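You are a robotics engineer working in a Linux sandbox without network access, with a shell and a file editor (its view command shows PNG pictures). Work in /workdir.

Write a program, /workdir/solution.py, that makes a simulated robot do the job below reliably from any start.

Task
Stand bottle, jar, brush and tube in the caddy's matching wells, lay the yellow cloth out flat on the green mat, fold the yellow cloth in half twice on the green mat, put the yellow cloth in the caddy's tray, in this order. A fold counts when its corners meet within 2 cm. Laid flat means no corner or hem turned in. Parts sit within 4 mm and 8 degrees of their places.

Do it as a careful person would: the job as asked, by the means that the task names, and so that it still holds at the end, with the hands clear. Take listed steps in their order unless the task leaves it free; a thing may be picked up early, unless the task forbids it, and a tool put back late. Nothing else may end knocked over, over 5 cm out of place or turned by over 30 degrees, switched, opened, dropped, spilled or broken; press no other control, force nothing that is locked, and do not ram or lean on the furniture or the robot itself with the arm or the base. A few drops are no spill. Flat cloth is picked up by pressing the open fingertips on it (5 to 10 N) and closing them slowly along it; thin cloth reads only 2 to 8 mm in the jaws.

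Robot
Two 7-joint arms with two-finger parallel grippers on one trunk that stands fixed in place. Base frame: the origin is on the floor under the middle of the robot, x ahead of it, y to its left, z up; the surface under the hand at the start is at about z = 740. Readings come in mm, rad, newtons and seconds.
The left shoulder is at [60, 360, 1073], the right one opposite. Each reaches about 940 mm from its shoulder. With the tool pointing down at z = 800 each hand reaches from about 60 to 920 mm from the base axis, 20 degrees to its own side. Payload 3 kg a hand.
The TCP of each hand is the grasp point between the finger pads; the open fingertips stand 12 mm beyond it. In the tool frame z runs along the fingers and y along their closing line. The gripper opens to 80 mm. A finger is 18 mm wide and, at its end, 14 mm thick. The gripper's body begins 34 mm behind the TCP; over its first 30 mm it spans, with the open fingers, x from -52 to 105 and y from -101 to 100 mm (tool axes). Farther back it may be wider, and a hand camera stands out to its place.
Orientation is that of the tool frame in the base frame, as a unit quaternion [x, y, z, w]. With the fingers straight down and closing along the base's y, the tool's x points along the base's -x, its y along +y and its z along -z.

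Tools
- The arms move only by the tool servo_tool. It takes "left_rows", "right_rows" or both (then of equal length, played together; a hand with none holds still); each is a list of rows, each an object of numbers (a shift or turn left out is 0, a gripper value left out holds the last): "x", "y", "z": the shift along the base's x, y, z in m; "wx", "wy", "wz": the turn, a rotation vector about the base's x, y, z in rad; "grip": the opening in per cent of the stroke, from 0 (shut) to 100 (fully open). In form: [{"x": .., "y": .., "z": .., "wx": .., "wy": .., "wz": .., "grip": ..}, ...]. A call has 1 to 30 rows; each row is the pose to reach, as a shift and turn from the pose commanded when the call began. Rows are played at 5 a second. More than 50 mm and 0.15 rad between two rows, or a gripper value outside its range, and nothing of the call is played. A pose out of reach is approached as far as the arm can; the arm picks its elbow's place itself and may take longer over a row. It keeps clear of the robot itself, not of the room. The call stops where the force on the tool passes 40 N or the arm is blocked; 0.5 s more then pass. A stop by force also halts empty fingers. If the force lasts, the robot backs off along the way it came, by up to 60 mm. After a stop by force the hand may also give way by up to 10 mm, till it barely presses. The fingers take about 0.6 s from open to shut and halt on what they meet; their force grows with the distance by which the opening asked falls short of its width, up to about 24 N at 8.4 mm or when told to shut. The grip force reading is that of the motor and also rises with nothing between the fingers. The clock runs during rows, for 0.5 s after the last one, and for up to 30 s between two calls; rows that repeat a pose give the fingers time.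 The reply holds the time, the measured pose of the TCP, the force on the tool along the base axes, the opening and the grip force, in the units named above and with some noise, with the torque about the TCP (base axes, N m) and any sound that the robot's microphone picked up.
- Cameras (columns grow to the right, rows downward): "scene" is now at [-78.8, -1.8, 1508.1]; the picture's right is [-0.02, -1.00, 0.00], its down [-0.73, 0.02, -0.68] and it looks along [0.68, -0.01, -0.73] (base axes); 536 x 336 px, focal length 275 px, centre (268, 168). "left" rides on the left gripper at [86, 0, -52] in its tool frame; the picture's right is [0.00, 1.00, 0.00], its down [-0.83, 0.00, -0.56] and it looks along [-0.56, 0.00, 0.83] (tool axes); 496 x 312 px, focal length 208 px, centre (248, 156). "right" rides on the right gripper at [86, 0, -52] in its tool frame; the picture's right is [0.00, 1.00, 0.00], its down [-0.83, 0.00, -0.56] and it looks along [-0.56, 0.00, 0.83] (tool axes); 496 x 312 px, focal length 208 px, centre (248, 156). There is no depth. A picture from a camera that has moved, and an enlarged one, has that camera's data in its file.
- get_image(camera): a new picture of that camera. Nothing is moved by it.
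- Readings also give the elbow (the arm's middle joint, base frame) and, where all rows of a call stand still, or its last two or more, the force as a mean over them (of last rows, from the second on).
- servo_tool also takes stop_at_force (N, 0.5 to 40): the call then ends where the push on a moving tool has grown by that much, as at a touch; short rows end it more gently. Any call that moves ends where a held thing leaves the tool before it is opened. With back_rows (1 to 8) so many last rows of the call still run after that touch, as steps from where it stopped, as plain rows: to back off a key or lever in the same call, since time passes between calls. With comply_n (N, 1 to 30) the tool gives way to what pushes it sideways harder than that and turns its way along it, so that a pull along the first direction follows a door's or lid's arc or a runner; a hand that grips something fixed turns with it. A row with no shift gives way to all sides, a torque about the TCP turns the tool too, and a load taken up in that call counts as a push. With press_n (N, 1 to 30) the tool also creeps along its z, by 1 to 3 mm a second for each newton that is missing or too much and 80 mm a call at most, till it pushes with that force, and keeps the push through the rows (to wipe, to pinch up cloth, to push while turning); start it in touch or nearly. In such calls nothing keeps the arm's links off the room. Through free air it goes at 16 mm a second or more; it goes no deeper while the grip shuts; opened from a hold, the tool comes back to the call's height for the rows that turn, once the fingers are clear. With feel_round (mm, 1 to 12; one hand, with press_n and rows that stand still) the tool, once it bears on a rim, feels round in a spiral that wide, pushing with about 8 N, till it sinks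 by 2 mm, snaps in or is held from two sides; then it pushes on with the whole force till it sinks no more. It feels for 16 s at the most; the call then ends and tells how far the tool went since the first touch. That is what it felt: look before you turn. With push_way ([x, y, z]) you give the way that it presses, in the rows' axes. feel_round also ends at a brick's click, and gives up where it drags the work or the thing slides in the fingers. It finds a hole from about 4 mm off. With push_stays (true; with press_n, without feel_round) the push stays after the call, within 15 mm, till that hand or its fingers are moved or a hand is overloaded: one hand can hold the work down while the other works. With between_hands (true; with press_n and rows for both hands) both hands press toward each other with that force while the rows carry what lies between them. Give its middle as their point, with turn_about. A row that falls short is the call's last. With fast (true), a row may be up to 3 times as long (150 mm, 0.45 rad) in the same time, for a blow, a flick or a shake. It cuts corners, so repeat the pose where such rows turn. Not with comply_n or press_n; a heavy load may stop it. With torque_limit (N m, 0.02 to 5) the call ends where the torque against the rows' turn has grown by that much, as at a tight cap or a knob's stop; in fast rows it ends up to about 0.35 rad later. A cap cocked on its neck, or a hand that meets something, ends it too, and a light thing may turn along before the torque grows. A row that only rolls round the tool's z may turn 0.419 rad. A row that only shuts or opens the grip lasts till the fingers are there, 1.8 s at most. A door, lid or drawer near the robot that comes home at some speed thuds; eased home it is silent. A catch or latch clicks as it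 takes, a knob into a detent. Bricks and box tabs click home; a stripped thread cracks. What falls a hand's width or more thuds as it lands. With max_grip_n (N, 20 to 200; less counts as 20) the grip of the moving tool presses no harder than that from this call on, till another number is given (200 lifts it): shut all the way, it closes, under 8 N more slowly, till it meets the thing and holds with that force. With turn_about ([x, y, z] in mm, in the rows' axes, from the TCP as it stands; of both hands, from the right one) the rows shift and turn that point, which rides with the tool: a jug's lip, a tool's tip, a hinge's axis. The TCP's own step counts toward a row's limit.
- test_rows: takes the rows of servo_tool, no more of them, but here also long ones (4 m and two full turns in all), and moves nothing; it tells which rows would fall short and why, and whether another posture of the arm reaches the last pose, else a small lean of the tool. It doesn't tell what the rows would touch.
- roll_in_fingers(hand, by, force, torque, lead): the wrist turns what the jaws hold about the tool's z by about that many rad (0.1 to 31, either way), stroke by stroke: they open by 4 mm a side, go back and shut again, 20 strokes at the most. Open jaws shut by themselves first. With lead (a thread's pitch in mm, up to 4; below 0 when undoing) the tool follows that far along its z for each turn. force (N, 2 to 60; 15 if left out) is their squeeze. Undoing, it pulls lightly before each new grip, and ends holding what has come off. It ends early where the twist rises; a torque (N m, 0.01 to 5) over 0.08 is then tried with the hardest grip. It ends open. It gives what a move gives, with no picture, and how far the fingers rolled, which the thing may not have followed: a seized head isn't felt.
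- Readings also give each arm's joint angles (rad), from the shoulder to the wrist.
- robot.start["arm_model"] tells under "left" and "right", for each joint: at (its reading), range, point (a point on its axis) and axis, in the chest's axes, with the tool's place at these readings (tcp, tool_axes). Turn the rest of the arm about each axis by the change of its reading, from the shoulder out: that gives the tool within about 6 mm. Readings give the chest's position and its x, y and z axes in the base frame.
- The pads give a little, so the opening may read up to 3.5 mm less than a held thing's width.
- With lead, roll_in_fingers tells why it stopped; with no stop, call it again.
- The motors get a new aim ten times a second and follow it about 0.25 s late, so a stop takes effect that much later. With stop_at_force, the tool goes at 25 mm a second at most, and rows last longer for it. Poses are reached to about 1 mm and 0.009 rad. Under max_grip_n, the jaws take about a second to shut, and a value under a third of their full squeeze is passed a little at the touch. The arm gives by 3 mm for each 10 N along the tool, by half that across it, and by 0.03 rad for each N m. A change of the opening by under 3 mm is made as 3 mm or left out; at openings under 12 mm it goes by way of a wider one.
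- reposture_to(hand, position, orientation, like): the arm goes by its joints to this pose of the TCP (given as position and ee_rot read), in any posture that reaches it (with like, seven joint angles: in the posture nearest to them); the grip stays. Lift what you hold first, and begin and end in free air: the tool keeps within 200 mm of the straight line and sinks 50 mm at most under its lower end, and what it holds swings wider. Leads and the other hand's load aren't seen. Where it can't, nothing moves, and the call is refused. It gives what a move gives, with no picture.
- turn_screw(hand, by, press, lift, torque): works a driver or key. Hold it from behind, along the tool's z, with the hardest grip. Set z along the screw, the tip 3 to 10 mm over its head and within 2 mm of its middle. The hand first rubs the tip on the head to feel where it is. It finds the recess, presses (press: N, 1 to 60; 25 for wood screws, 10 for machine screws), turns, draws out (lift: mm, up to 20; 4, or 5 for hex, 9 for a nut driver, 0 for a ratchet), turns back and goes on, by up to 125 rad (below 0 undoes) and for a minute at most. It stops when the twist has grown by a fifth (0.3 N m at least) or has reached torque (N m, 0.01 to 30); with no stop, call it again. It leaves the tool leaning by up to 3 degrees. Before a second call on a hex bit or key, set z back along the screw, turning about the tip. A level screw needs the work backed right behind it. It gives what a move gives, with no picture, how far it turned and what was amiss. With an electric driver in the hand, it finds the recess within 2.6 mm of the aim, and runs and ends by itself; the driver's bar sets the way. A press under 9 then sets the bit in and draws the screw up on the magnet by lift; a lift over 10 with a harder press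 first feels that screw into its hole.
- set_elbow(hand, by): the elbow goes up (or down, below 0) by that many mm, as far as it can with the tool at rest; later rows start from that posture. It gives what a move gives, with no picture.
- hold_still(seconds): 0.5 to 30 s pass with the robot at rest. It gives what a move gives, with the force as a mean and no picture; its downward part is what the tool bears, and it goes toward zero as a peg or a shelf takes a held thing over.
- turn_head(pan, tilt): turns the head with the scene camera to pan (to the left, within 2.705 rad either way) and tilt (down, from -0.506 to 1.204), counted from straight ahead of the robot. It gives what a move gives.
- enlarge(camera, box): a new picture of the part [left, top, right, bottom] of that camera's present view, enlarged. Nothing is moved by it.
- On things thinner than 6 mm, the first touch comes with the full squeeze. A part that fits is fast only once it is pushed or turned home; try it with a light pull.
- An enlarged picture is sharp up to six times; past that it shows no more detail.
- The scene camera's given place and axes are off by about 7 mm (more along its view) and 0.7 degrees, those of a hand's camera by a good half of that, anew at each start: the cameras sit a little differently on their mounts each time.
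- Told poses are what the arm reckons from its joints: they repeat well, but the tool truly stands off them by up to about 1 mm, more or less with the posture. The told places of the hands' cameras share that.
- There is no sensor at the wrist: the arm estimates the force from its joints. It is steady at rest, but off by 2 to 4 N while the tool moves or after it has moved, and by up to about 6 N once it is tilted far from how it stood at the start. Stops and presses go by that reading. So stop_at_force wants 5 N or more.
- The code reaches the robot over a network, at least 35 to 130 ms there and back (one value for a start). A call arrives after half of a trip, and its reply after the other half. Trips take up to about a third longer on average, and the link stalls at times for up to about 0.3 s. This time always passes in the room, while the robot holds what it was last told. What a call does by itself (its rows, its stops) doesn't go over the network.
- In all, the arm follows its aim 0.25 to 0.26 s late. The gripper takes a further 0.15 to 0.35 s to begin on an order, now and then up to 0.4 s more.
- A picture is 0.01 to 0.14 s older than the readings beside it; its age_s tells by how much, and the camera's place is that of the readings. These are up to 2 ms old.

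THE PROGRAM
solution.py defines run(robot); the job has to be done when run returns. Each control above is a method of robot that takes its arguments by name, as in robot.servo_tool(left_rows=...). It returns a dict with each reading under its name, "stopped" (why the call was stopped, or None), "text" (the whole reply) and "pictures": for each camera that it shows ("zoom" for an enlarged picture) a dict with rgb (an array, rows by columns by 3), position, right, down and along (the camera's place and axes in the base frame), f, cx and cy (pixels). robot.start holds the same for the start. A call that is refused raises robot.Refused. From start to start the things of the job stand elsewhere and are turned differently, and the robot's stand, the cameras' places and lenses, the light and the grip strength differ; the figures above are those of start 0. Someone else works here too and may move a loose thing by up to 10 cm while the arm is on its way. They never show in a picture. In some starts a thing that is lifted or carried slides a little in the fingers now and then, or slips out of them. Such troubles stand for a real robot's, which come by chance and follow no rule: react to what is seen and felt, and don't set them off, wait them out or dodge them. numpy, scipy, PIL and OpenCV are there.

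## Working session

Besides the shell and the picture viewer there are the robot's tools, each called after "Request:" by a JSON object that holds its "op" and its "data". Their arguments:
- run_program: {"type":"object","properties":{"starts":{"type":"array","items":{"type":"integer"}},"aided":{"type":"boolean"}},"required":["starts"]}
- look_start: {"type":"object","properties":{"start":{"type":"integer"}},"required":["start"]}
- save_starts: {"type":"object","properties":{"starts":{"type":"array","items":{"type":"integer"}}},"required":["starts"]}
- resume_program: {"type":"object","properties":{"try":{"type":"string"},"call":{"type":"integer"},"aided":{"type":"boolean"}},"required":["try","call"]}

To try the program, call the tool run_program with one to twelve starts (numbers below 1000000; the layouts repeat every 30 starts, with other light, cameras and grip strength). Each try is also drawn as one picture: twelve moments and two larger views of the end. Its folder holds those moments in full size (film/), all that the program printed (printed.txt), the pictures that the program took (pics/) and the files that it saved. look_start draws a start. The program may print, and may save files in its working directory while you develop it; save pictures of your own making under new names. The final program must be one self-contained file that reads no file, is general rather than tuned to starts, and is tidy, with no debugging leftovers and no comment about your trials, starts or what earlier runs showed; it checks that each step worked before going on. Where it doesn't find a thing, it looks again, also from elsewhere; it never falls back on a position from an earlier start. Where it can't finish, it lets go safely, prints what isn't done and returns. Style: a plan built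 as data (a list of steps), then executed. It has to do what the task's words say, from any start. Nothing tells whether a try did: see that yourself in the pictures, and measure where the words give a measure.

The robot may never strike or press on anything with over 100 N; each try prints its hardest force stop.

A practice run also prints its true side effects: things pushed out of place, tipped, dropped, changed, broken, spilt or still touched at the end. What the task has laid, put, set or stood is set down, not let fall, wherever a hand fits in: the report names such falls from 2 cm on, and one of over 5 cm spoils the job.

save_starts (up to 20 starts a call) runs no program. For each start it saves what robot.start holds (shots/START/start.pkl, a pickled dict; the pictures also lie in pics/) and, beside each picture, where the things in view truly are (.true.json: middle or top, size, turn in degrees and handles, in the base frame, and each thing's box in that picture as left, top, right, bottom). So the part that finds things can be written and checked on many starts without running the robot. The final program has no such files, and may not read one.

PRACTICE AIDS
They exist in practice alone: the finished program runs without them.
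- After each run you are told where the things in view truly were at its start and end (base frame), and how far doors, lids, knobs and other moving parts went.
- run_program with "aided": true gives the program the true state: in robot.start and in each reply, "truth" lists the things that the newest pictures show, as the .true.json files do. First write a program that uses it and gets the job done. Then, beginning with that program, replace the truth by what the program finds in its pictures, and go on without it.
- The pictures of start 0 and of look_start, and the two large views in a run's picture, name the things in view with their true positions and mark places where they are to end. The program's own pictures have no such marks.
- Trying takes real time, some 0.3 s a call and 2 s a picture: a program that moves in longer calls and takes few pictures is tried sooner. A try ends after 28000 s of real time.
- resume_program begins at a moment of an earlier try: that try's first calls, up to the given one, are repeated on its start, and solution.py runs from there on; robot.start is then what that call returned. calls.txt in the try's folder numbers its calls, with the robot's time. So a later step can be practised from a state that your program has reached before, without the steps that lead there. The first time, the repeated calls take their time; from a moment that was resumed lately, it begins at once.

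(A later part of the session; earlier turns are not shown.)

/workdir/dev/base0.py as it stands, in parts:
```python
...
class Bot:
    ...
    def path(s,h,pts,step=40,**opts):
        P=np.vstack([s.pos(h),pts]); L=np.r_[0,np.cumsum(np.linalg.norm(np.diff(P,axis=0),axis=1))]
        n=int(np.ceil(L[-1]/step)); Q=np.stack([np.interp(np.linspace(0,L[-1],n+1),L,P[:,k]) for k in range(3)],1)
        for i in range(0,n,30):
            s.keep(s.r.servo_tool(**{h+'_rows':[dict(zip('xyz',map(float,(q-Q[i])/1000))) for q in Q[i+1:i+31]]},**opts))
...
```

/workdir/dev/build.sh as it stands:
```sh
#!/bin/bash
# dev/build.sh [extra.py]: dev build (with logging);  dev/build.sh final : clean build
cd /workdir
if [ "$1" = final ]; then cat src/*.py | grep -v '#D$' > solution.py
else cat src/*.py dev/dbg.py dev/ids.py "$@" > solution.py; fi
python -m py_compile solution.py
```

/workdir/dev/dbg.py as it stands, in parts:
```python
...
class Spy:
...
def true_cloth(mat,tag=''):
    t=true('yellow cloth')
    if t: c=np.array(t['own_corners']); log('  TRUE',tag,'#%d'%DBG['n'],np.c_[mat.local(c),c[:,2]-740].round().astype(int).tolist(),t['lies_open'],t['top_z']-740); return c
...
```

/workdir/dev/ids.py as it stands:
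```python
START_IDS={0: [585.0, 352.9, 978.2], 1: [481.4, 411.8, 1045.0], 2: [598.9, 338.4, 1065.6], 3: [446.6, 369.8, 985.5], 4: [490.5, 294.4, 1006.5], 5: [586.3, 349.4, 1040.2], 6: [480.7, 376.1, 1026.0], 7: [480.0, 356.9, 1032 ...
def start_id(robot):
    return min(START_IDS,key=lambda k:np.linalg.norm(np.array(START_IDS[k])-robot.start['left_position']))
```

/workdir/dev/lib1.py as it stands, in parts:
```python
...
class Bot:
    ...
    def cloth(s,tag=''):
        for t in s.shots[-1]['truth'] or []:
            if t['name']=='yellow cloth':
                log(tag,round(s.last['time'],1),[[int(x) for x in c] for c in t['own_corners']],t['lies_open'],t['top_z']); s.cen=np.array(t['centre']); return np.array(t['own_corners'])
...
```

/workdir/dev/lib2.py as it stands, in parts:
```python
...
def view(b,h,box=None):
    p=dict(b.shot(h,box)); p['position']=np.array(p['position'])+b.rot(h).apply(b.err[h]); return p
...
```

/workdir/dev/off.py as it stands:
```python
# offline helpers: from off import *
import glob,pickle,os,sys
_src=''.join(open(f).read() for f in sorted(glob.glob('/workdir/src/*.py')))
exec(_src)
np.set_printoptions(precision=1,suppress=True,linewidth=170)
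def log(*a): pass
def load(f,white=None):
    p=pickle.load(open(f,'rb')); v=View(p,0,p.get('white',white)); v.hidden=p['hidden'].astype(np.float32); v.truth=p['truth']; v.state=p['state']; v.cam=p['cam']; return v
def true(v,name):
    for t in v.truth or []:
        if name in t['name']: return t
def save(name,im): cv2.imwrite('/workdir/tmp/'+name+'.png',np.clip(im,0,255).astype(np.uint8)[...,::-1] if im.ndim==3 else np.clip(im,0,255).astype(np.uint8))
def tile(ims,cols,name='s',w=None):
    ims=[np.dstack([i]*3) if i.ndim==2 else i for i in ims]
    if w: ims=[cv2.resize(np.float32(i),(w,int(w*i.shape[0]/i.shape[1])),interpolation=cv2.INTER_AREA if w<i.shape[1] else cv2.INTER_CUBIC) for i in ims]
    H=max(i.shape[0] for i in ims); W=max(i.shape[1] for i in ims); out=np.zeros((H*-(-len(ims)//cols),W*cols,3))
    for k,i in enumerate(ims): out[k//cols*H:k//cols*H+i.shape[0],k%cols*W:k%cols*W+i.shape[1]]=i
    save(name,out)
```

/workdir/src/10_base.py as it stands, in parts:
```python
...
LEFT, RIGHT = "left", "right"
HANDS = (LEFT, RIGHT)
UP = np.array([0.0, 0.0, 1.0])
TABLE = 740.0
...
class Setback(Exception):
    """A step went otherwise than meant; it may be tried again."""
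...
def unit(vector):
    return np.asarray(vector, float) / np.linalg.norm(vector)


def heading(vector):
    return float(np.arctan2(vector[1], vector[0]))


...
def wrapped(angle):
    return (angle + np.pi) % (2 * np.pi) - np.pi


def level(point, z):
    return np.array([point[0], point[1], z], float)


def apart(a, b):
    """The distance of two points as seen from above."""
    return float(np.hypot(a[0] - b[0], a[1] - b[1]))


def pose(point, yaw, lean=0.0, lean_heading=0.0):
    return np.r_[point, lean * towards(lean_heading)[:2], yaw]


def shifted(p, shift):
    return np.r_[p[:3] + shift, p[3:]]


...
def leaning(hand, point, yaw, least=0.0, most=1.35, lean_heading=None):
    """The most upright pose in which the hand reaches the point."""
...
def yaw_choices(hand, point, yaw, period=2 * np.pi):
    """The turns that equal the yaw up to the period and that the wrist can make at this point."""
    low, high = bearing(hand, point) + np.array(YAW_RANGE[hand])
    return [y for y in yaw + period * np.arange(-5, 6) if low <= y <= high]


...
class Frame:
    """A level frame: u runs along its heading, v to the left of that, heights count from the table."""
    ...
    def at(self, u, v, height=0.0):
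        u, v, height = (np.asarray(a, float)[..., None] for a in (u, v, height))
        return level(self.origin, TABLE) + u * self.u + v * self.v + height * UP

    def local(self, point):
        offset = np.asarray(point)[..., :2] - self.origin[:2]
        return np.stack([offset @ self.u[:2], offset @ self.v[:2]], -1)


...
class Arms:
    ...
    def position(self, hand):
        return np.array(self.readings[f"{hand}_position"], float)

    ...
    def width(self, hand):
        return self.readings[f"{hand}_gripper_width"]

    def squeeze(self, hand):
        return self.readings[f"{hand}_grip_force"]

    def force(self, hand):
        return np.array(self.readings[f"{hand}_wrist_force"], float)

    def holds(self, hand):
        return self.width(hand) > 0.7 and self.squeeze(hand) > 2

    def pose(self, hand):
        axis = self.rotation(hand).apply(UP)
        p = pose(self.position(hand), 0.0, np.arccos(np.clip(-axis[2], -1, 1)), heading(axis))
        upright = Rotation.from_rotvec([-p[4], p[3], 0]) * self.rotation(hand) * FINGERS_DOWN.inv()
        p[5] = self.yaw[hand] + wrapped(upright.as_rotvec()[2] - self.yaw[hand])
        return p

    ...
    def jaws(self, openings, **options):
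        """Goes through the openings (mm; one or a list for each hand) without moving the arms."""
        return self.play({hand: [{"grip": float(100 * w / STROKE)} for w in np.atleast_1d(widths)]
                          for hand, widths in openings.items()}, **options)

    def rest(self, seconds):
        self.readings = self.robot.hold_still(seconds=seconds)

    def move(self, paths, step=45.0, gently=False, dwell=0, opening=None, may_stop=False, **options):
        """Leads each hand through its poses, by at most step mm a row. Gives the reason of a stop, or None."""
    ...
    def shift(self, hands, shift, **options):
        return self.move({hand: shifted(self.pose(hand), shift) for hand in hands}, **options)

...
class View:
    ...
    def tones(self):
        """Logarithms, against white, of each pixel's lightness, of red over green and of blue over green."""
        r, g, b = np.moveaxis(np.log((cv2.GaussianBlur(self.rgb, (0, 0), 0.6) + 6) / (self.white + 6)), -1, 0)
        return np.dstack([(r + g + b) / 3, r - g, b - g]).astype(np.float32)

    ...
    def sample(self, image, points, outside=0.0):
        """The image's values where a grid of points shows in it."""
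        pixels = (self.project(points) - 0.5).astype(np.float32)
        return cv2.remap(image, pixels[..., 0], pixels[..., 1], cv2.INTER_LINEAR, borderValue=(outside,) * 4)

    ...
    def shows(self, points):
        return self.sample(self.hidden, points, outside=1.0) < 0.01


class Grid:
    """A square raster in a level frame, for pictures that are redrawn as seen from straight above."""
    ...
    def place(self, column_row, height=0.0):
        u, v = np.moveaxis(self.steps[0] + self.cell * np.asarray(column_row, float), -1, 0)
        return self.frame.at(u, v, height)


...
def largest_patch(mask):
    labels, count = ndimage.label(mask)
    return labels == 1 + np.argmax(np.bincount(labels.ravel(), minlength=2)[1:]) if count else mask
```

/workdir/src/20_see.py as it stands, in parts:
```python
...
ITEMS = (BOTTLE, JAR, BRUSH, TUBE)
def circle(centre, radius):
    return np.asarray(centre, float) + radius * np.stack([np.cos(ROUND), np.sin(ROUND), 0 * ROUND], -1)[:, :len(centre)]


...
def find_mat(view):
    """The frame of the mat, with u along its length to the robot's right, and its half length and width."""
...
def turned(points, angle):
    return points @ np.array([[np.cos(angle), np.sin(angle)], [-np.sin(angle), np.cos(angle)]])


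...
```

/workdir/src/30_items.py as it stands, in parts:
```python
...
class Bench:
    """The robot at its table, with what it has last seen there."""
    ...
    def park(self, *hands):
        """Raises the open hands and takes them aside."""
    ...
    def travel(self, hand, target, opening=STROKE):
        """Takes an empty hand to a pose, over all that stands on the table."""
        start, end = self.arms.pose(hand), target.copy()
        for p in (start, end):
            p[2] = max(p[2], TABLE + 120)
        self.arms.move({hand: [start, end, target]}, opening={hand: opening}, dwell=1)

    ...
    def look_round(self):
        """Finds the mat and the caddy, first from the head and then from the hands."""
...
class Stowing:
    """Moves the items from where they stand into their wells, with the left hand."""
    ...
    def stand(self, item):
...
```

View /workdir/tmp/s.png

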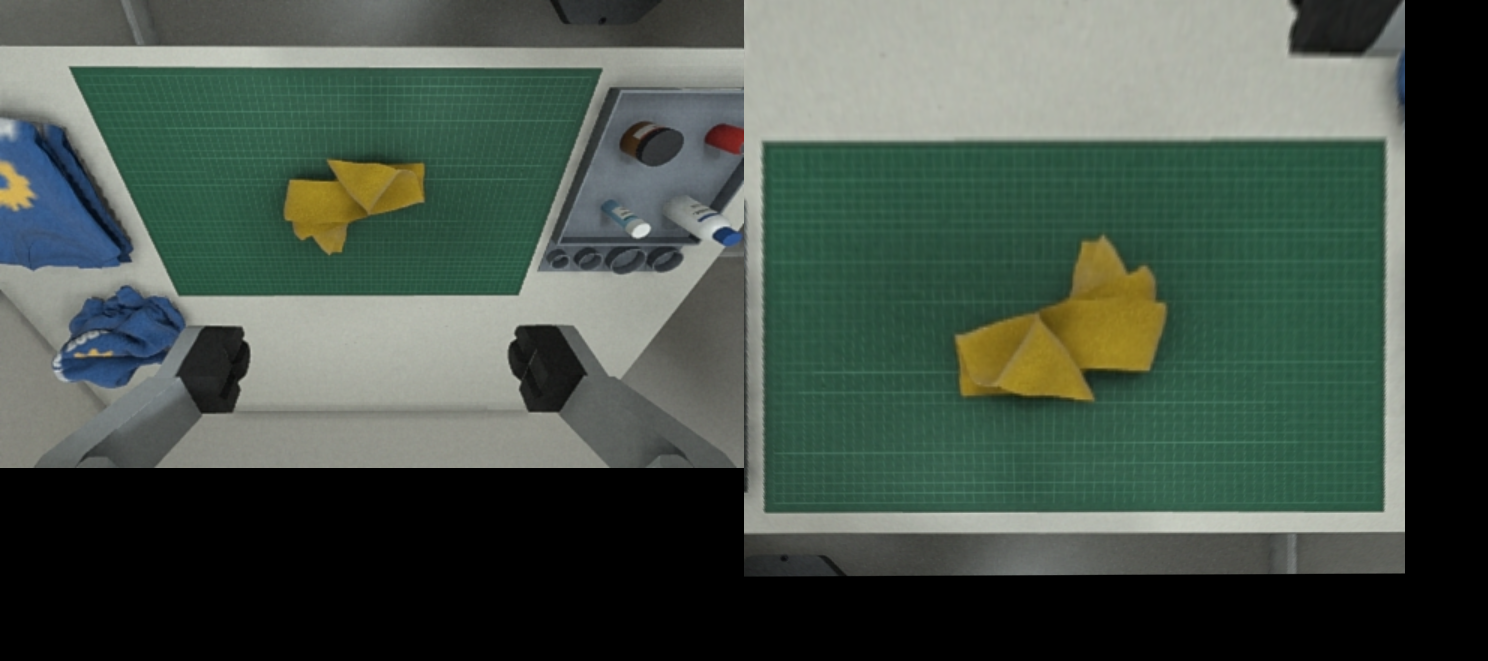

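```bash
cd /workdir && cat > src/40_shape.py <<'E'
# ---------------------------------------------------------------- the cloth's outline

SIDE = 300.0


def across(direction):
    return np.cross(UP, direction)


@dataclass
class Pinch:
    """Where the jaws close on the cloth, across the way that leads out of it, and from what opening."""
    point: np.ndarray
    outward: np.ndarray
    opening: float


class Silhouette:
    """The yellow cloth as one picture shows it, redrawn on the table."""

    def __init__(self, view, near, half=520, cell=1.0, height=2.0):
        self.grid, self.height = Grid(Frame(near, 0.0), half, cell), height
        points = self.grid.points(height)
        red, blue = view.tones[..., 1], view.tones[..., 2]
        yellow = view.sample(np.where(red < 0.55, red - blue, 0) * (1 - view.hidden), points) > 0.6
        self.mask = ndimage.binary_fill_holes(largest_patch(ndimage.binary_opening(yellow, np.ones((3, 3)))))
        self.area = self.mask.sum() * cell ** 2
        if self.area < 400:
            raise Setback("the cloth is not in sight")
        contours, _ = cv2.findContours(self.mask.astype(np.uint8), cv2.RETR_EXTERNAL, cv2.CHAIN_APPROX_NONE)
        cells = max(contours, key=len)[:, 0]
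        self.outline = self.grid.place(cells, height)
        self.is_border = ndimage.binary_erosion(view.shows(points), iterations=4)[cells[:, 1], cells[:, 0]]
        self.inside = points[self.mask]
        self.middle = self.inside.mean(0)

    def covers(self, points):
        cells = (self.grid.frame.local(points) - self.grid.steps[0]) / self.grid.cell
        return ndimage.map_coordinates(self.mask, [cells[..., 1], cells[..., 0]], order=0)

    def tip(self, direction):
        """The point of the outline that lies farthest that way."""
        index = np.argmax(self.outline @ direction)
        if not self.is_border[index]:
            raise Setback("the end of the cloth is out of sight")
        return self.outline[index]

    def sharpness(self, point, radius=30):
        """The part of a circle round the point that is not cloth."""
        return 1 - self.covers(circle(point, radius)).mean()

    def corner_pinch(self, tip, inset=24, width=42):
        """A pinch astride the tip, as near to it as both fingers find cloth."""
        outward = unit(tip - self.inside[np.linalg.norm(self.inside - tip, axis=1) < 45].mean(0))
        sideways = np.arange(-45.0, 46.0)
        for depth in range(inset, inset + 20, 2):
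            chord = sideways[self.covers(tip - depth * outward + sideways[:, None] * across(outward))]
            if len(chord) >= width:
                break
        middle = np.clip(chord.mean(), -6, 6) if len(chord) else 0.0
        return Pinch(tip - depth * outward + middle * across(outward), outward, np.clip(len(chord) - 12, 26, 36))

    def quadrilateral(self):
        """The corners, counterclockwise, in which four straight lines along the outline meet."""
        outline = self.outline[:, :2]
        corners = cv2.boxPoints(cv2.minAreaRect(outline.astype(np.float32))).astype(float)
        corners = corners[np.argsort([heading(corner - self.middle[:2]) for corner in corners])]
        for reach in (30, 10):
            lines = []
            for a, b in zip(corners, np.roll(corners, -1, 0)):
                along, off = turned(outline - a, -heading(b - a)).T
                near = outline[(np.abs(along / apart(a, b) - 0.5) < 0.36) & (np.abs(off) < reach)]
                if len(near) < 20:
                    raise Setback("the cloth has no four straight edges")
                dx, dy, x, y = cv2.fitLine(near.astype(np.float32), cv2.DIST_HUBER, 0, 0.01, 0.01).ravel()
                lines.append(np.cross([x, y, 1], [x + dx, y + dy, 1]))
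            meetings = np.cross(np.roll(lines, 1, 0), lines)
            corners = meetings[:, :2] / meetings[:, 2:]
        return np.c_[corners, np.full(4, TABLE + self.height)]


E
cat > dev/x_unfold.py <<'E'
class Hands:
    def __init__(s,b): s.b=b; s.arms=b.arms; s.cam=b.cameras; s.held={}
    def look(s,hand,near,tag='',**k):
        v=s.cam.look(hand); true_cloth(s.b.mat,tag); return Silhouette(v,near,**k)
    def survey(s,tag=''):
        m=s.b.mat; s.b.travel(RIGHT,pose(m.at(-120,-150,340),m.angle+np.pi/2)); return s.look(RIGHT,m.origin,tag)
    def approach(s,hand,p,yaw,h=60):
        s.b.travel(hand,leaning(hand,level(p.point,TABLE+h),yaw),opening=p.opening)
    def pinch(s,hand,p,yaw):
        a=s.arms
        a.move({hand:[leaning(hand,level(p.point,TABLE+z),yaw) for z in (45,19)]},step=20,opening={hand:p.opening})
        a.jaws({hand:[p.opening]*3},press_n=7)
        z=a.position(hand)[2]
        a.jaws({hand:[*np.linspace(p.opening,13,6)[1:],0,0,0]},press_n=7,max_grip_n=20)
        w,g=a.width(hand),a.squeeze(hand)
        a.shift([hand],12*UP,step=6)
        a.jaws({hand:[0,0]},max_grip_n=200)
        log(' pinch',hand,a.readings['time'],s.b.mat.local(p.point),p.opening,'z',z,'w',w,g,'->',a.width(hand),a.squeeze(hand))
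        s.held[hand]=p
        return a.holds(hand)
    def carry(s,ways,yaws,**k):
        return s.arms.move({h:[leaning(h,p,y) for p,y in zip(w,np.broadcast_to(yaws[h],len(w)))] for h,w in ways.items()},**k)
    def stretch(s,most):
        a=s.arms; d=unit(a.position(RIGHT)-a.position(LEFT)); now=apart(a.position(RIGHT),a.position(LEFT))
        stop=a.move({RIGHT:shifted(a.pose(RIGHT),(most-now)*d)},step=5,stop_at_force=6,may_stop=True)
        span=apart(a.position(RIGHT),a.position(LEFT))
        log(' stretch',a.readings['time'],span,stop and stop[:40],a.force(LEFT),a.force(RIGHT),a.width(LEFT),a.width(RIGHT))
        return span
    def take_tip(s,hand,near,direction,yaw0):
        for k in range(3):
            s.b.travel(hand,leaning(hand,level(near,TABLE+130),yaw0))
            sil=s.look(hand,near,'tip',half=200); p=sil.corner_pinch(sil.tip(direction),inset=24+4*k)
            yaw=min(yaw_choices(hand,p.point,heading(p.outward),np.pi),key=lambda y:abs(y-yaw0))
            s.arms.move({hand:leaning(hand,level(p.point,TABLE+65),yaw)},dwell=1)
            sil=s.look(hand,p.point,'tip2',half=90,cell=.5); p=sil.corner_pinch(sil.tip(p.outward),inset=24+4*k)
            yaw=min(yaw_choices(hand,p.point,heading(p.outward),np.pi),key=lambda y:abs(y-yaw))
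            if s.pinch(hand,p,yaw): return p,yaw
            near=p.point
        raise Setback('no tip')
def unfold(b,V):
    H=Hands(b); a=b.arms; m=b.mat; X=unit(m.u+m.v); Y=across(X); ya=heading(X)
    sil=H.survey('heap')
    P=Pinch(m.at(*V.get('P',(-38,-73))),m.u,38); yaw=m.angle
    for k in range(3):
        H.approach(RIGHT,P,yaw)
        if H.pinch(RIGHT,P,yaw): break
        P.point=P.point+5*m.v
    yr=ya+V.get('hang',np.pi/2)
    top=m.at(-245,95,440)
    H.carry({RIGHT:[level(P.point,TABLE+300),level(P.point,TABLE+440),top]},{RIGHT:[yaw,yaw,yr]},gently=True); a.rest(2)
    b.cameras.look('scene'); true_cloth(m,'hang')
    H.carry({RIGHT:[top-300*Y-270*UP]},{RIGHT:yr},step=30,gently=True)
    D,yl=H.take_tip(LEFT,top-40*Y,Y,ya-np.pi/2)
    # both up, stretch
    yr=ya+np.pi/2; yl=yl+wrapped(heading(Y)-heading(D.outward))
    E0=m.at(-250,-115)
    H.carry({LEFT:[a.position(LEFT)+150*UP,E0+150*Y+330*UP],RIGHT:[a.position(RIGHT)+60*UP,E0-120*Y+330*UP]},{LEFT:[a.yaw[LEFT],yl],RIGHT:[a.yaw[RIGHT],yr]},gently=True)
    span=H.stretch(430)-12
    l,r=E0+170*Y,E0-(span-170)*Y
    H.carry({LEFT:[l+300*UP],RIGHT:[r+300*UP]},{LEFT:yl,RIGHT:yr}); a.rest(1.5)
    b.cameras.look('scene'); true_cloth(m,'curtain')
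    H.carry({LEFT:[l+270*UP,l+230*X+50*UP],RIGHT:[r+270*UP,r+230*X+25*UP]},{LEFT:yl,RIGHT:yr},step=30,gently=True)
    a.jaws({RIGHT:60})
    E,yr=H.take_tip(RIGHT,E0+20*X,-X,ya)
    yl=yl+wrapped(heading(-m.u-m.v)-heading(Y)); yr=yr+wrapped(heading(m.u-m.v)-heading(E.outward))
    H.carry({LEFT:[a.position(LEFT)+150*UP,m.at(-278,60,350)],RIGHT:[a.position(RIGHT)+150*UP+30*X,m.at(-60,60,350)]},{LEFT:[a.yaw[LEFT],yl],RIGHT:[a.yaw[RIGHT],yr]},gently=True)
    span=H.stretch(330)-V.get('slack',8)
    way=lambda vz:{LEFT:[m.at(-278,v,z) for v,z in vz],RIGHT:[m.at(-278+span,v,z) for v,z in vz]}
    H.carry(way([(135,330)]),{LEFT:yl,RIGHT:yr},gently=True,step=25); a.rest(3)
    b.cameras.look('scene'); true_cloth(m,'hang2')
    H.carry(way([(135,290),(-135,30),(-150,20)]),{LEFT:yl,RIGHT:yr},gently=True,step=25)
    b.cameras.look('scene'); true_cloth(m,'laid')
    a.jaws({h:[0]*3 for h in HANDS},press_n=6); log(' pressed',a.position(LEFT),a.position(RIGHT),a.force(LEFT),a.force(RIGHT))
    a.jaws({h:np.linspace(13,H.held[h].opening+4,7) for h in HANDS},press_n=6)
    a.shift(HANDS,60*UP,step=20)
    b.park(LEFT); sil=H.survey('flat')
    log(sil.area,m.local(sil.quadrilateral()))
def run(robot):
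    sid=start_id(robot); robot=Spy(robot); b=Bench(robot); b.look_round()
    V={0:{},4:{'hang':0},5:{'P':(-70,-70)},9:{'P':(-70,-70),'hang':0},1:{},8:{'hang':0}}.get(sid,{})
    s=Stowing(b)
    try:
        for it in ITEMS: s.stand(it)
        b.park(LEFT); log('ITEMS DONE',b.arms.readings['time'])
        unfold(b,V)
    except Setback as e: log('SETBACK',b.arms.readings['time'],e); print(e); b.cameras.look('scene'); true_cloth(b.mat)
E
dev/build.sh dev/x_unfold.py && python - <<'E'
import sys; sys.path.insert(0,'/workdir/dev')
from off import *
import time
v=load('/workdir/runs/016_start0/views/003.pkl'); m,_=find_mat(v); t=time.time(); s=Silhouette(v,m.origin); print(time.time()-t,s.area,m.origin,m.local(np.array([748,-217,0])))
p=s.corner_pinch(s.tip(-m.v)); print(p, m.local(p.point))
E
```

```text
0.2696523666381836 18477.0 [ 829.5 -187.5  740. ] [-36.8 -78.5]
Pinch(point=array([ 794.6, -227.2,  742. ]), outward=array([-0.3, -1. ,  0. ]), opening=np.int64(36)) [  3.4 -52.8]
```

Request:
{"op": "run_program", "data": {"starts": [0,4,5,9,1,8], "aided": true}}

```text
start 0: the program ran to its end; ended at 136 s after 91 calls; force stops 0; side effects: bench cloth is still touched; picture: runs/017_start0/film.png
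truly, at the start (base frame, mm): alcohol bottle middle [477.0, 152.0, 788.0], turned -45.0 degrees; flux jar middle [481.0, 7.0, 765.0], turned -45.0 degrees; dusting brush middle [407.0, 74.0, 783.0], turned -45.0 degrees; swab tube middle [548.0, 81.0, 778.0], turned -45.0 degrees; yellow cloth middle [819.0, -204.0, 758.0], its own corners [[892.0, -138.0, 741.0], [866.0, -225.0, 741.0], [788.0, -258.0, 744.0], [729.0, -131.0, 741.0]], 21% lying open; caddy's tray top [481.0, 78.0, 744.0], turned -45.0 degrees; cleaning caddy middle [506.0, 103.0, 751.0], turned -45.0 degrees
truly, at the end (base frame, mm): alcohol bottle middle [524.0, 242.0, 788.0], turned -45.0 degrees; flux jar middle [572.0, 195.0, 765.0], turned -45.0 degrees; dusting brush middle [614.0, 153.0, 783.0], turned -45.0 degrees; swab tube middle [648.0, 117.0, 778.0], turned -45.0 degrees; yellow cloth middle [791.0, -64.0, 750.0], its own corners [[802.0, 102.0, 779.0], [686.0, -59.0, 759.0], [788.0, -161.0, 755.0], [707.0, -97.0, 751.0]], 32% lying open; green mat top [827.0, -191.0, 740.0], turned -45.0 degrees; caddy's tray top [481.0, 79.0, 744.0], turned -45.0 degrees; cleaning caddy middle [506.0, 104.0, 751.0], turned -45.0 degrees
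an arm fell short of its aim

start 4: the program ran to its end; ended at 23 s after 18 calls; force stops 0; side effects: caddy bottle is still touched; picture: runs/017_start4/film.png
truly, at the start (base frame, mm): alcohol bottle middle [477.0, 152.0, 788.0], turned -45.0 degrees; flux jar middle [481.0, 7.0, 765.0], turned -45.0 degrees; dusting brush middle [407.0, 74.0, 783.0], turned -45.0 degrees; swab tube middle [548.0, 81.0, 778.0], turned -45.0 degrees; yellow cloth middle [819.0, -204.0, 758.0], its own corners [[892.0, -138.0, 741.0], [866.0, -225.0, 741.0], [788.0, -258.0, 744.0], [729.0, -131.0, 741.0]], 21% lying open; green mat top [827.0, -191.0, 740.0], turned -45.0 degrees; caddy's tray top [481.0, 78.0, 744.0], turned -45.0 degrees; cleaning caddy middle [506.0, 103.0, 751.0], turned -45.0 degrees
truly, at the end (base frame, mm): alcohol bottle middle [506.0, 205.0, 790.0], turned -49.0 degrees; flux jar middle [483.0, 10.0, 765.0], turned -45.0 degrees; dusting brush middle [409.0, 77.0, 783.0], turned -45.0 degrees; swab tube middle [550.0, 84.0, 778.0], turned -45.0 degrees; yellow cloth middle [819.0, -204.0, 758.0], its own corners [[892.0, -138.0, 741.0], [866.0, -225.0, 741.0], [788.0, -258.0, 744.0], [729.0, -131.0, 741.0]], 21% lying open; green mat top [827.0, -191.0, 740.0], turned -45.0 degrees; caddy's tray top [483.0, 81.0, 744.0], turned -45.0 degrees; cleaning caddy middle [508.0, 106.0, 751.0], turned -45.0 degrees
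stopped in row 7 (left hand): the held thing left the tool; the commanded pose is now the measured one

start 5: the program ran to its end; ended at 39 s after 30 calls; force stops 0; side effects: none; picture: runs/017_start5/film.png
truly, at the start (base frame, mm): alcohol bottle middle [477.0, 152.0, 788.0], turned -45.0 degrees; flux jar middle [481.0, 7.0, 765.0], turned -45.0 degrees; dusting brush middle [407.0, 74.0, 783.0], turned -45.0 degrees; swab tube middle [548.0, 81.0, 778.0], turned -45.0 degrees; yellow cloth middle [819.0, -204.0, 758.0], its own corners [[892.0, -138.0, 741.0], [866.0, -225.0, 741.0], [788.0, -258.0, 744.0], [729.0, -131.0, 741.0]], 21% lying open; green mat top [827.0, -191.0, 740.0], turned -45.0 degrees; caddy's tray top [481.0, 78.0, 744.0], turned -45.0 degrees; cleaning caddy middle [506.0, 103.0, 751.0], turned -45.0 degrees
truly, at the end (base frame, mm): alcohol bottle middle [524.0, 240.0, 788.0], turned -45.0 degrees; flux jar middle [508.0, 129.0, 765.0], turned -44.0 degrees; dusting brush middle [407.0, 74.0, 783.0], turned -45.0 degrees; swab tube middle [548.0, 81.0, 778.0], turned -45.0 degrees; yellow cloth middle [819.0, -204.0, 758.0], its own corners [[892.0, -138.0, 741.0], [866.0, -225.0, 741.0], [788.0, -258.0, 744.0], [729.0, -131.0, 741.0]], 21% lying open; caddy's tray top [481.0, 78.0, 744.0], turned -45.0 degrees; cleaning caddy middle [506.0, 103.0, 751.0], turned -45.0 degrees
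stopped in row 11 (left hand): the held thing left the tool; the commanded pose is now the measured one

start 9: the program ran to its end; ended at 173 s after 106 calls; force stops 0; side effects: bench cloth is still touched; picture: runs/017_start9/film.png
truly, at the start (base frame, mm): alcohol bottle middle [477.0, 152.0, 788.0], turned -45.0 degrees; flux jar middle [481.0, 7.0, 765.0], turned -45.0 degrees; dusting brush middle [407.0, 74.0, 783.0], turned -45.0 degrees; swab tube middle [548.0, 81.0, 778.0], turned -45.0 degrees; yellow cloth middle [819.0, -204.0, 758.0], its own corners [[892.0, -138.0, 741.0], [866.0, -225.0, 741.0], [788.0, -258.0, 744.0], [729.0, -131.0, 741.0]], 21% lying open; green mat top [827.0, -191.0, 740.0], turned -45.0 degrees; caddy's tray top [481.0, 78.0, 744.0], turned -45.0 degrees; cleaning caddy middle [506.0, 103.0, 751.0], turned -45.0 degrees
truly, at the end (base frame, mm): alcohol bottle middle [524.0, 242.0, 788.0], turned -45.0 degrees; flux jar middle [570.0, 196.0, 765.0], turned -45.0 degrees; dusting brush middle [613.0, 154.0, 783.0], turned -45.0 degrees; swab tube middle [648.0, 117.0, 778.0], turned -45.0 degrees; yellow cloth middle [749.0, -196.0, 788.0], its own corners [[778.0, -37.0, 742.0], [799.0, -147.0, 741.0], [690.0, -273.0, 861.0], [630.0, -254.0, 753.0]], 28% lying open; green mat top [827.0, -191.0, 740.0], turned -45.0 degrees; caddy's tray top [481.0, 79.0, 744.0], turned -45.0 degrees; cleaning caddy middle [506.0, 104.0, 751.0], turned -45.0 degrees
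no tip

start 1: the program ran to its end; ended at 60 s after 41 calls; force stops 0; side effects: none; picture: runs/017_start1/film.png
truly, at the start (base frame, mm): alcohol bottle middle [477.0, 223.0, 788.0], turned -45.0 degrees; flux jar middle [481.0, 78.0, 765.0], turned -45.0 degrees; dusting brush middle [407.0, 145.0, 783.0], turned -45.0 degrees; swab tube middle [548.0, 152.0, 778.0], turned -45.0 degrees; yellow cloth middle [819.0, -133.0, 758.0], its own corners [[892.0, -68.0, 741.0], [866.0, -154.0, 741.0], [788.0, -187.0, 744.0], [729.0, -60.0, 741.0]], 21% lying open; green mat top [827.0, -120.0, 740.0], turned -45.0 degrees; caddy's tray top [481.0, 148.0, 744.0], turned -45.0 degrees; cleaning caddy middle [506.0, 173.0, 751.0], turned -45.0 degrees
truly, at the end (base frame, mm): alcohol bottle middle [525.0, 311.0, 788.0], turned -45.0 degrees; flux jar middle [569.0, 264.0, 765.0], turned -45.0 degrees; dusting brush middle [407.0, 145.0, 783.0], turned -45.0 degrees; swab tube middle [548.0, 152.0, 778.0], turned -45.0 degrees; yellow cloth middle [819.0, -133.0, 758.0], its own corners [[892.0, -68.0, 741.0], [866.0, -154.0, 741.0], [788.0, -187.0, 744.0], [729.0, -60.0, 741.0]], 21% lying open; green mat top [827.0, -120.0, 740.0], turned -45.0 degrees; caddy's tray top [481.0, 149.0, 744.0], turned -45.0 degrees; cleaning caddy middle [506.0, 173.0, 751.0], turned -45.0 degrees
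the left wrist cannot turn that far

start 8: the program ran to its end; ended at 32 s after 27 calls; force stops 0; side effects: none; picture: runs/017_start8/film.png
truly, at the start (base frame, mm): alcohol bottle middle [442.0, 258.0, 788.0], turned -45.0 degrees; flux jar middle [445.0, 113.0, 765.0], turned -45.0 degrees; dusting brush middle [371.0, 180.0, 783.0], turned -45.0 degrees; swab tube middle [513.0, 187.0, 778.0], turned -45.0 degrees; yellow cloth middle [784.0, -98.0, 758.0], its own corners [[857.0, -32.0, 741.0], [831.0, -119.0, 741.0], [752.0, -152.0, 744.0], [694.0, -24.0, 741.0]], 21% lying open; green mat top [792.0, -85.0, 740.0], turned -45.0 degrees; caddy's tray top [445.0, 184.0, 744.0], turned -45.0 degrees; cleaning caddy middle [470.0, 209.0, 751.0], turned -45.0 degrees
truly, at the end (base frame, mm): alcohol bottle middle [489.0, 346.0, 788.0], turned -45.0 degrees; flux jar middle [445.0, 113.0, 765.0], turned -45.0 degrees; dusting brush middle [371.0, 180.0, 783.0], turned -45.0 degrees; swab tube middle [513.0, 187.0, 778.0], turned -45.0 degrees; yellow cloth middle [784.0, -98.0, 758.0], its own corners [[857.0, -32.0, 741.0], [831.0, -119.0, 741.0], [752.0, -152.0, 744.0], [694.0, -24.0, 741.0]], 21% lying open; green mat top [792.0, -85.0, 740.0], turned -45.0 degrees; caddy's tray top [445.0, 184.0, 744.0], turned -45.0 degrees; cleaning caddy middle [470.0, 209.0, 751.0], turned -45.0 degrees
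the jar is no longer where it stood
```

```bash
cd /workdir && for s in 4 5 1 8; do echo == $s; grep -v spot runs/017_start$s/log.txt | tail -9 | cut -c1-260; tail -3 runs/017_start$s/trace.txt | cut -c1-200; done; for s in 0 9; do echo == $s; sed -n '/ITEMS DONE/,$p' runs/017_start$s/log.txt | cut -c1-220; done
```

```text
== 4
caddy 0.01 0.19 5.5 0.63
attitude bottle 10.0 [0.0, -0.0, -0.8]
 hover bottle [0.0, -2.0, 0.0] 0.75
 fit [477.7, 153.0, 744.0] {'centre': [477.0, 152.0, 788.0], 'tilt': 0, 'yaw': -45.0}
 grip 35.3 22.4
 way [[477.7, 153.0, 769.0], [524.0, 242.4, 769.0]]
STOP 22.9 stopped in row 7 (left hand): the held thing left the tool; the commanded pose is now the 
SETBACK 22.9 stopped in row 7 (left hand): the held thing left the tool; the commanded pose is now the measured one
  TRUE  #8 [[8, 83, 1], [51, 3, 1], [20, -76, 4], [-112, -28, 1]] 0.21 55.0
18.6 3  l [478.2, 153.0, 803.6] F[-2.1, 0.0, 0.2] w56.1 g0.1 
20.5 2  l [478.2, 153.3, 803.3] F[-1.6, 0.5, -0.4] w35.3 g22.4 
22.9 9  l [515.1, 223.4, 830.9] F[-1.5, -0.2, 0.4] w23.9 g22.8 stopped in row 7 (left hand): the held thing left the tool; the commanded pose is now the measured one
== 5
caddy -0.14 -0.01 5.5 0.77
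attitude jar 8.41 [0.0, 0.3, -1.6]
 hover jar [-2.0, 2.0, 0.0] 0.58
 fit [480.8, 8.0, 744.0] {'centre': [481.0, 7.0, 765.0], 'tilt': 0, 'yaw': -45.0}
 grip 43.6 26.3
 way [[480.8, 8.0, 769.0], [490.2, 110.7, 769.0], [568.5, 194.9, 769.0]]
STOP 38.8 stopped in row 11 (left hand): the held thing left the tool; the commanded pose is now the
SETBACK 38.8 stopped in row 11 (left hand): the held thing left the tool; the commanded pose is now the measured one
  TRUE  #11 [[10, 86, 1], [53, 6, 1], [21, -72, 4], [-110, -24, 1]] 0.21 55.0
34.2 4  l [480.9, 7.8, 784.1] F[-1.9, 0.4, 0.6] w64.0 g0.0 
36.1 2  l [480.9, 7.9, 784.2] F[-1.7, 0.3, 0.7] w43.6 g26.3 
38.8 13  l [551.4, 176.7, 808.9] F[-1.1, 1.1, 0.8] w12.8 g0.0 stopped in row 11 (left hand): the held thing left the tool; the commanded pose is now the measured one
== 1
 carried [568.7, 261.6, 809.2] {'centre': [569.0, 262.0, 790.0], 'tilt': 1, 'yaw': -45.0}
well jar [-1.4, 1.8, -0.0] 0.09 0.18
STOP 42.5 stopped in row 6 (left hand): the force on the tool changed by as much as was asked; the c
 down 0.4 [-0.2, 0.4, -1.4] stopped in row 6 (left hand): the force on the tool changed by as much as was asked; the commanded pose now lies on the row's line, as far along as the tool got
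caddy -0.29 -0.19 5.49 0.52
caddy -1.21 3.08 5.49 0.44
caddy 4.38 -1.27 5.49 0.36
SETBACK 58.6 the left wrist cannot turn that far
  TRUE  #15 [[4, 82, 1], [47, 3, 1], [15, -76, 4], [-117, -28, 1]] 0.21 55.0
46.9 7  l [454.2, 220.1, 1000.2] F[1.7, 0.4, -2.0] w79.6 g0.1 
51.5 13  l [553.5, 219.8, 999.8] F[2.0, -0.1, -0.7] w79.6 g0.1 
58.6 24  l [451.7, 123.8, 1000.3] F[2.9, 1.6, -0.8] w79.6 g0.0 
== 8
 carried [488.8, 345.4, 827.5] {'centre': [489.0, 345.0, 812.0], 'tilt': 0, 'yaw': -45.0}
well bottle [-0.9, 0.7, 0.0] 0.31 0.42
STOP 24.8 stopped in row 6 (left hand): the force on the tool changed by as much as was asked; the c
 down 0.8 [-1.6, -1.1, -0.4] stopped in row 6 (left hand): the force on the tool changed by as much as was asked; the commanded pose now lies on the row's line, as far along as the tool got
caddy 0.23 -0.19 5.49 0.75
attitude jar 8.02 [-0.2, 0.4, -1.1]
 hover jar [-106.0, 82.0, 0.0] 0.34
SETBACK 32.1 the jar is no longer where it stood
  TRUE  #11 [[6, 86, 1], [50, 6, 1], [18, -73, 4], [-114, -25, 1]] 0.21 55.0
27.1 3  l [488.4, 346.5, 861.4] F[-2.6, -1.7, -0.7] w51.0 g0.1 
28.7 5  l [419.1, 259.4, 1000.1] F[-0.6, 0.4, -1.6] w80.1 g0.1 
32.1 6  l [446.4, 111.8, 861.6] F[-3.7, 1.6, -0.9] w80.1 g0.1 
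== 0
ITEMS DONE 78.0
  TRUE heap #18 [[8, 79, 1], [52, -1, 1], [20, -79, 4], [-112, -31, 1]] 0.21 55.0
 pinch right 90.7 [-38.0, -73.0] 38 z 757.9 w 11.2 19.3 -> 11.0 18.7
  TRUE hang #19 [[-292, 86, 93], [-232, 92, 161], [-291, 126, 400], [-206, 124, 248]] 0.12 450.0
  TRUE tip #20 [[-200, -13, 1], [-110, -28, 14], [-71, -87, 120], [-25, -165, 1]] 0.22 180.0
  TRUE tip2 #21 [[-200, -13, 1], [-110, -28, 14], [-71, -88, 120], [-25, -165, 1]] 0.22 180.0
 pinch left 116.6 [-178.9, -10.1] 33 z 755.3 w 2.8 23.6 -> 2.8 24.3
STOP 123.2 stopped in row 15 (right hand): the force on the tool changed by as much as was asked; the
 stretch 123.2 330.9 stopped in row 15 (right hand): the forc [0.8, -4.0, -2.1] [-1.0, 3.2, -2.0] 2.8 2.2
  TRUE curtain #22 [[-387, 23, 288], [-255, -74, 99], [-196, -214, 302], [-236, -124, 144]] 0.17 304.0
  TRUE tip #23 [[-225, 185, 39], [-193, -11, 19], [-49, -11, 15], [-151, -23, 11]] 0.32 53.0
TEXT 136.0 time: 136.0
left_position: [801.8, 78.4, 790.2]
left_ee_rot: [0.708, 0.705, 0.012, 0.027]
left_wrist_force: [1.6, -0.3, -0.8]
left_torque: [0.12, 0.05, 0.18]
left_gripper_width: 2.8
left_grip_force: 2
SETBACK 136.0 an arm fell short of its aim
  TRUE  #24 [[-225, 185, 39], [-193, -11, 19], [-49, -11, 15], [-151, -23, 11]] 0.32 53.0
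== 9
ITEMS DONE 104.5
  TRUE heap #21 [[6, 86, 1], [49, 6, 1], [17, -73, 4], [-115, -25, 1]] 0.21 55.0
 pinch right 117.8 [-70.0, -70.0] 38 z 755.8 w 8.2 20.7 -> 2.3 40.5
  TRUE hang #22 [[-274, 133, 103], [-224, 156, 169], [-238, 61, 387], [-284, 67, 267]] 0.1 439.0
  TRUE tip #23 [[-180, 40, 4], [-62, 13, 1], [-41, -152, 120], [-71, -182, 9]] 0.26 169.0
  TRUE tip2 #24 [[-180, 40, 4], [-62, 13, 1], [-40, -153, 120], [-71, -182, 9]] 0.26 169.0
 pinch left 146.3 [-156.5, 28.0] 36 z 756.1 w 0.4 1.3 -> 0.2 0.1
  TRUE tip #25 [[-169, 55, 1], [-61, 13, 1], [-40, -153, 120], [-82, -182, 10]] 0.26 169.0
  TRUE tip2 #26 [[-169, 55, 1], [-61, 13, 1], [-40, -153, 120], [-82, -182, 10]] 0.26 169.0
 pinch left 162.3 [-145.7, 38.5] 34 z 757.9 w 0.0 0.9 -> 0.0 0.0
  TRUE tip #27 [[-158, 68, 2], [-58, 13, 1], [-42, -153, 121], [-88, -185, 12]] 0.27 169.0
  TRUE tip2 #28 [[-158, 68, 2], [-58, 13, 1], [-42, -153, 121], [-88, -185, 12]] 0.27 169.0
 pinch left 172.9 [-135.4, 42.8] 31 z 760.4 w 0.0 31.6 -> 0.0 31.8
SETBACK 172.9 no tip
  TRUE  #29 [[-146, 76, 2], [-54, 13, 1], [-42, -153, 121], [-98, -182, 13]] 0.28 169.0
```

```bash
cd /workdir && python - <<'E'
import sys; sys.path.insert(0,'dev')
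from off import *
ims=[load('runs/017_start9/views/%03d.pkl'%k).rgb for k in (22,23,24,26)]+[load('runs/017_start0/views/%03d.pkl'%k).rgb for k in (19,20,21,22,23)]
tile(ims,3,w=496)
E
sed -n '/^1[0-9][0-9]/p' runs/017_start9/trace.txt | cut -c1-170 | sed -n 8,26p
```

```text
115.4 8 {'press_n': 7, 'max_grip_n': 20} r [730.0, -193.9, 755.9] F[-0.5, -1.0, 8.1] w8.2 g20.7 
116.9 2  r [727.8, -194.5, 764.6] F[0.5, -0.2, -0.3] w2.5 g21.4 
117.8 2 {'max_grip_n': 200} r [727.8, -194.4, 764.3] F[0.3, -0.4, -0.2] w2.3 g40.5 
122.2 19  r [721.4, 46.3, 1180.0] F[1.2, 0.8, 0.5] w2.3 g40.9 
128.8 17  r [722.1, -254.8, 909.6] F[0.0, -0.1, 0.7] w2.3 g41.5 
131.9 13  l [720.6, 5.7, 869.5] F[0.1, -1.4, 0.4] w79.8 g0.1 
133.6 4  l [737.5, -65.5, 805.6] F[-1.2, 0.1, -0.4] w79.8 g0.1 
135.3 3  l [736.4, -64.2, 758.9] F[-0.7, -1.3, 0.7] w35.9 g0.0 
136.5 3 {'press_n': 7} l [737.9, -65.0, 756.1] F[-1.2, -0.2, 7.1] w35.9 g0.0 
144.4 8 {'press_n': 7, 'max_grip_n': 20} l [737.7, -65.1, 754.8] F[0.0, -0.9, 7.2] w0.4 g1.3 
145.4 2  l [736.8, -65.0, 762.4] F[1.1, -1.3, -0.3] w0.2 g0.2 
146.3 2 {'max_grip_n': 200} l [736.9, -65.0, 762.7] F[0.8, -1.4, -0.3] w0.2 g0.1 
148.1 6  l [737.6, -63.9, 870.1] F[-0.5, -0.8, 0.5] w80.0 g0.1 
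149.3 3  l [750.7, -66.4, 804.9] F[-0.5, -1.5, 0.4] w80.0 g0.1 
151.1 3  l [751.5, -64.6, 759.3] F[0.3, -1.5, 2.6] w34.0 g0.0 
152.2 3 {'press_n': 7} l [751.7, -64.5, 757.9] F[-1.0, -0.2, 5.7] w34.0 g0.0 
160.4 8 {'press_n': 7, 'max_grip_n': 20} l [752.3, -65.0, 755.4] F[-0.9, -0.8, 5.9] w0.0 g0.9 
161.4 2  l [752.4, -64.2, 765.4] F[-0.2, -0.4, 1.4] w0.0 g0.1 
162.3 2 {'max_grip_n': 200} l [752.3, -64.8, 766.0] F[-0.3, -0.8, 1.5] w0.0 g0.0 
```

View /workdir/tmp/s.png

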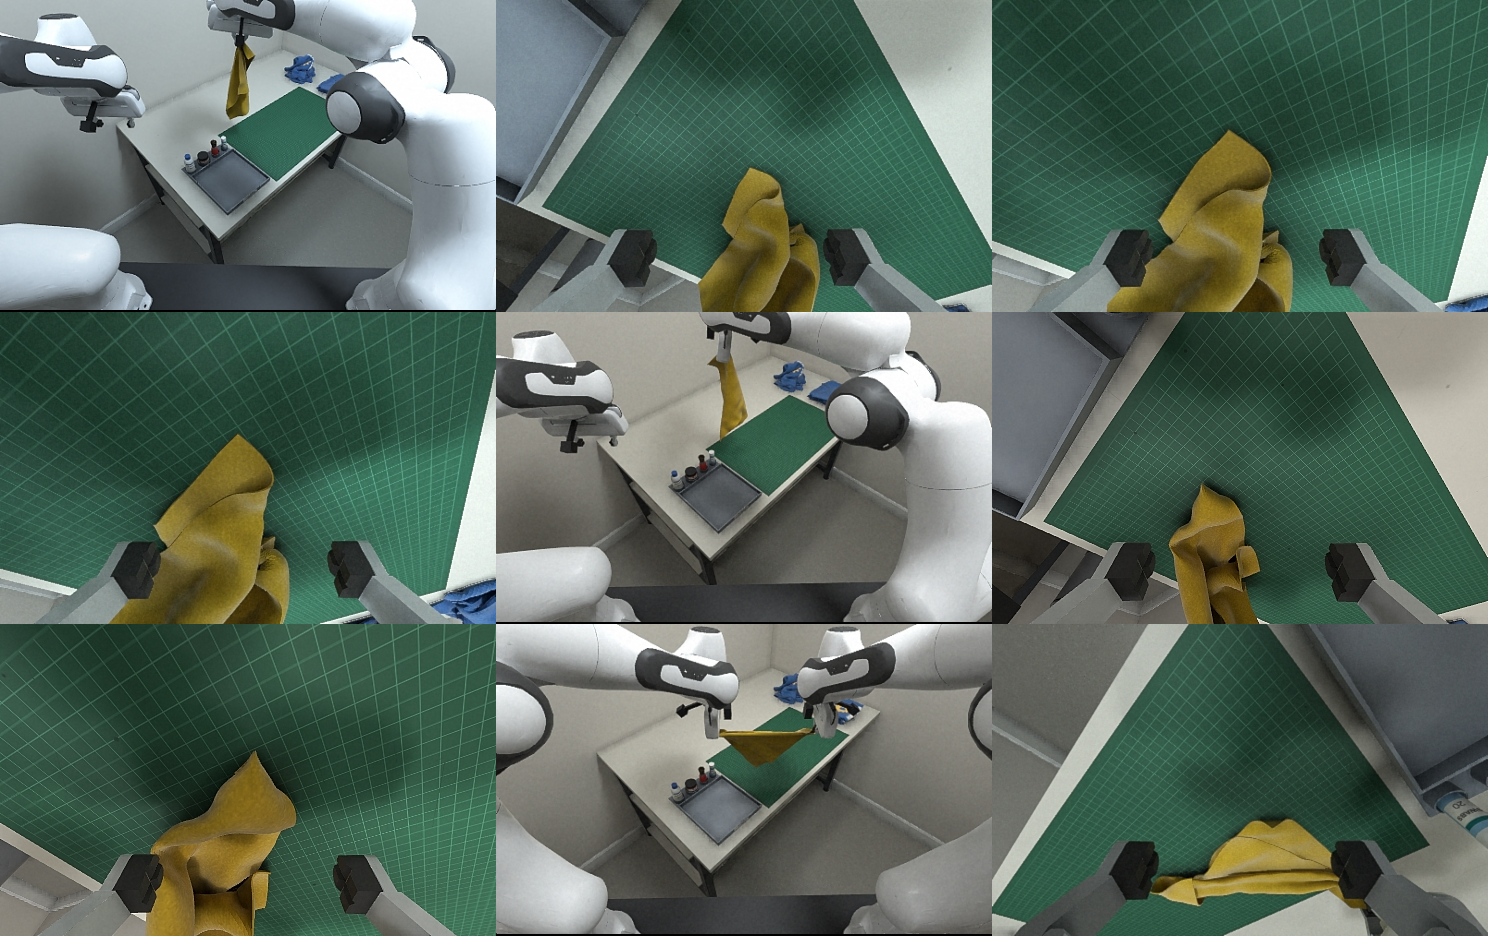

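```bash
cd /workdir && python - <<'E'
import sys; sys.path.insert(0,'dev')
from off import *
ims=[]
for r,k in ((9,24),(9,26),(9,28),(0,21)):
    v=load('runs/017_start%d/views/%03d.pkl'%(r,k)); c=np.array(true(v,'yellow cloth')['own_corners'])[0]
    s=Silhouette(v,c,half=70,cell=.2); p=s.corner_pinch(s.tip(np.array([0,1.,0])),inset=24+2*(k-24)*(r==9))
    o=v.sample(v.rgb,s.grid.points(2))*1.5
    px=lambda X:((s.grid.frame.local(X)+70)/.2).astype(np.int32)
    for sd in(-1,1):
        q=[p.point+a*p.outward+sd*(p.opening/2+b)*across(p.outward) for a,b in((-9,0),(9,0),(9,14),(-9,14))]
        cv2.polylines(o,[px(np.array(q))],True,(255,0,0),1)
    cv2.circle(o,tuple(map(int,px(c))),4,(0,0,255),1)
    ims.append(o[::-1])
tile(ims,4,w=400)
E
```

```text
(no output)
```

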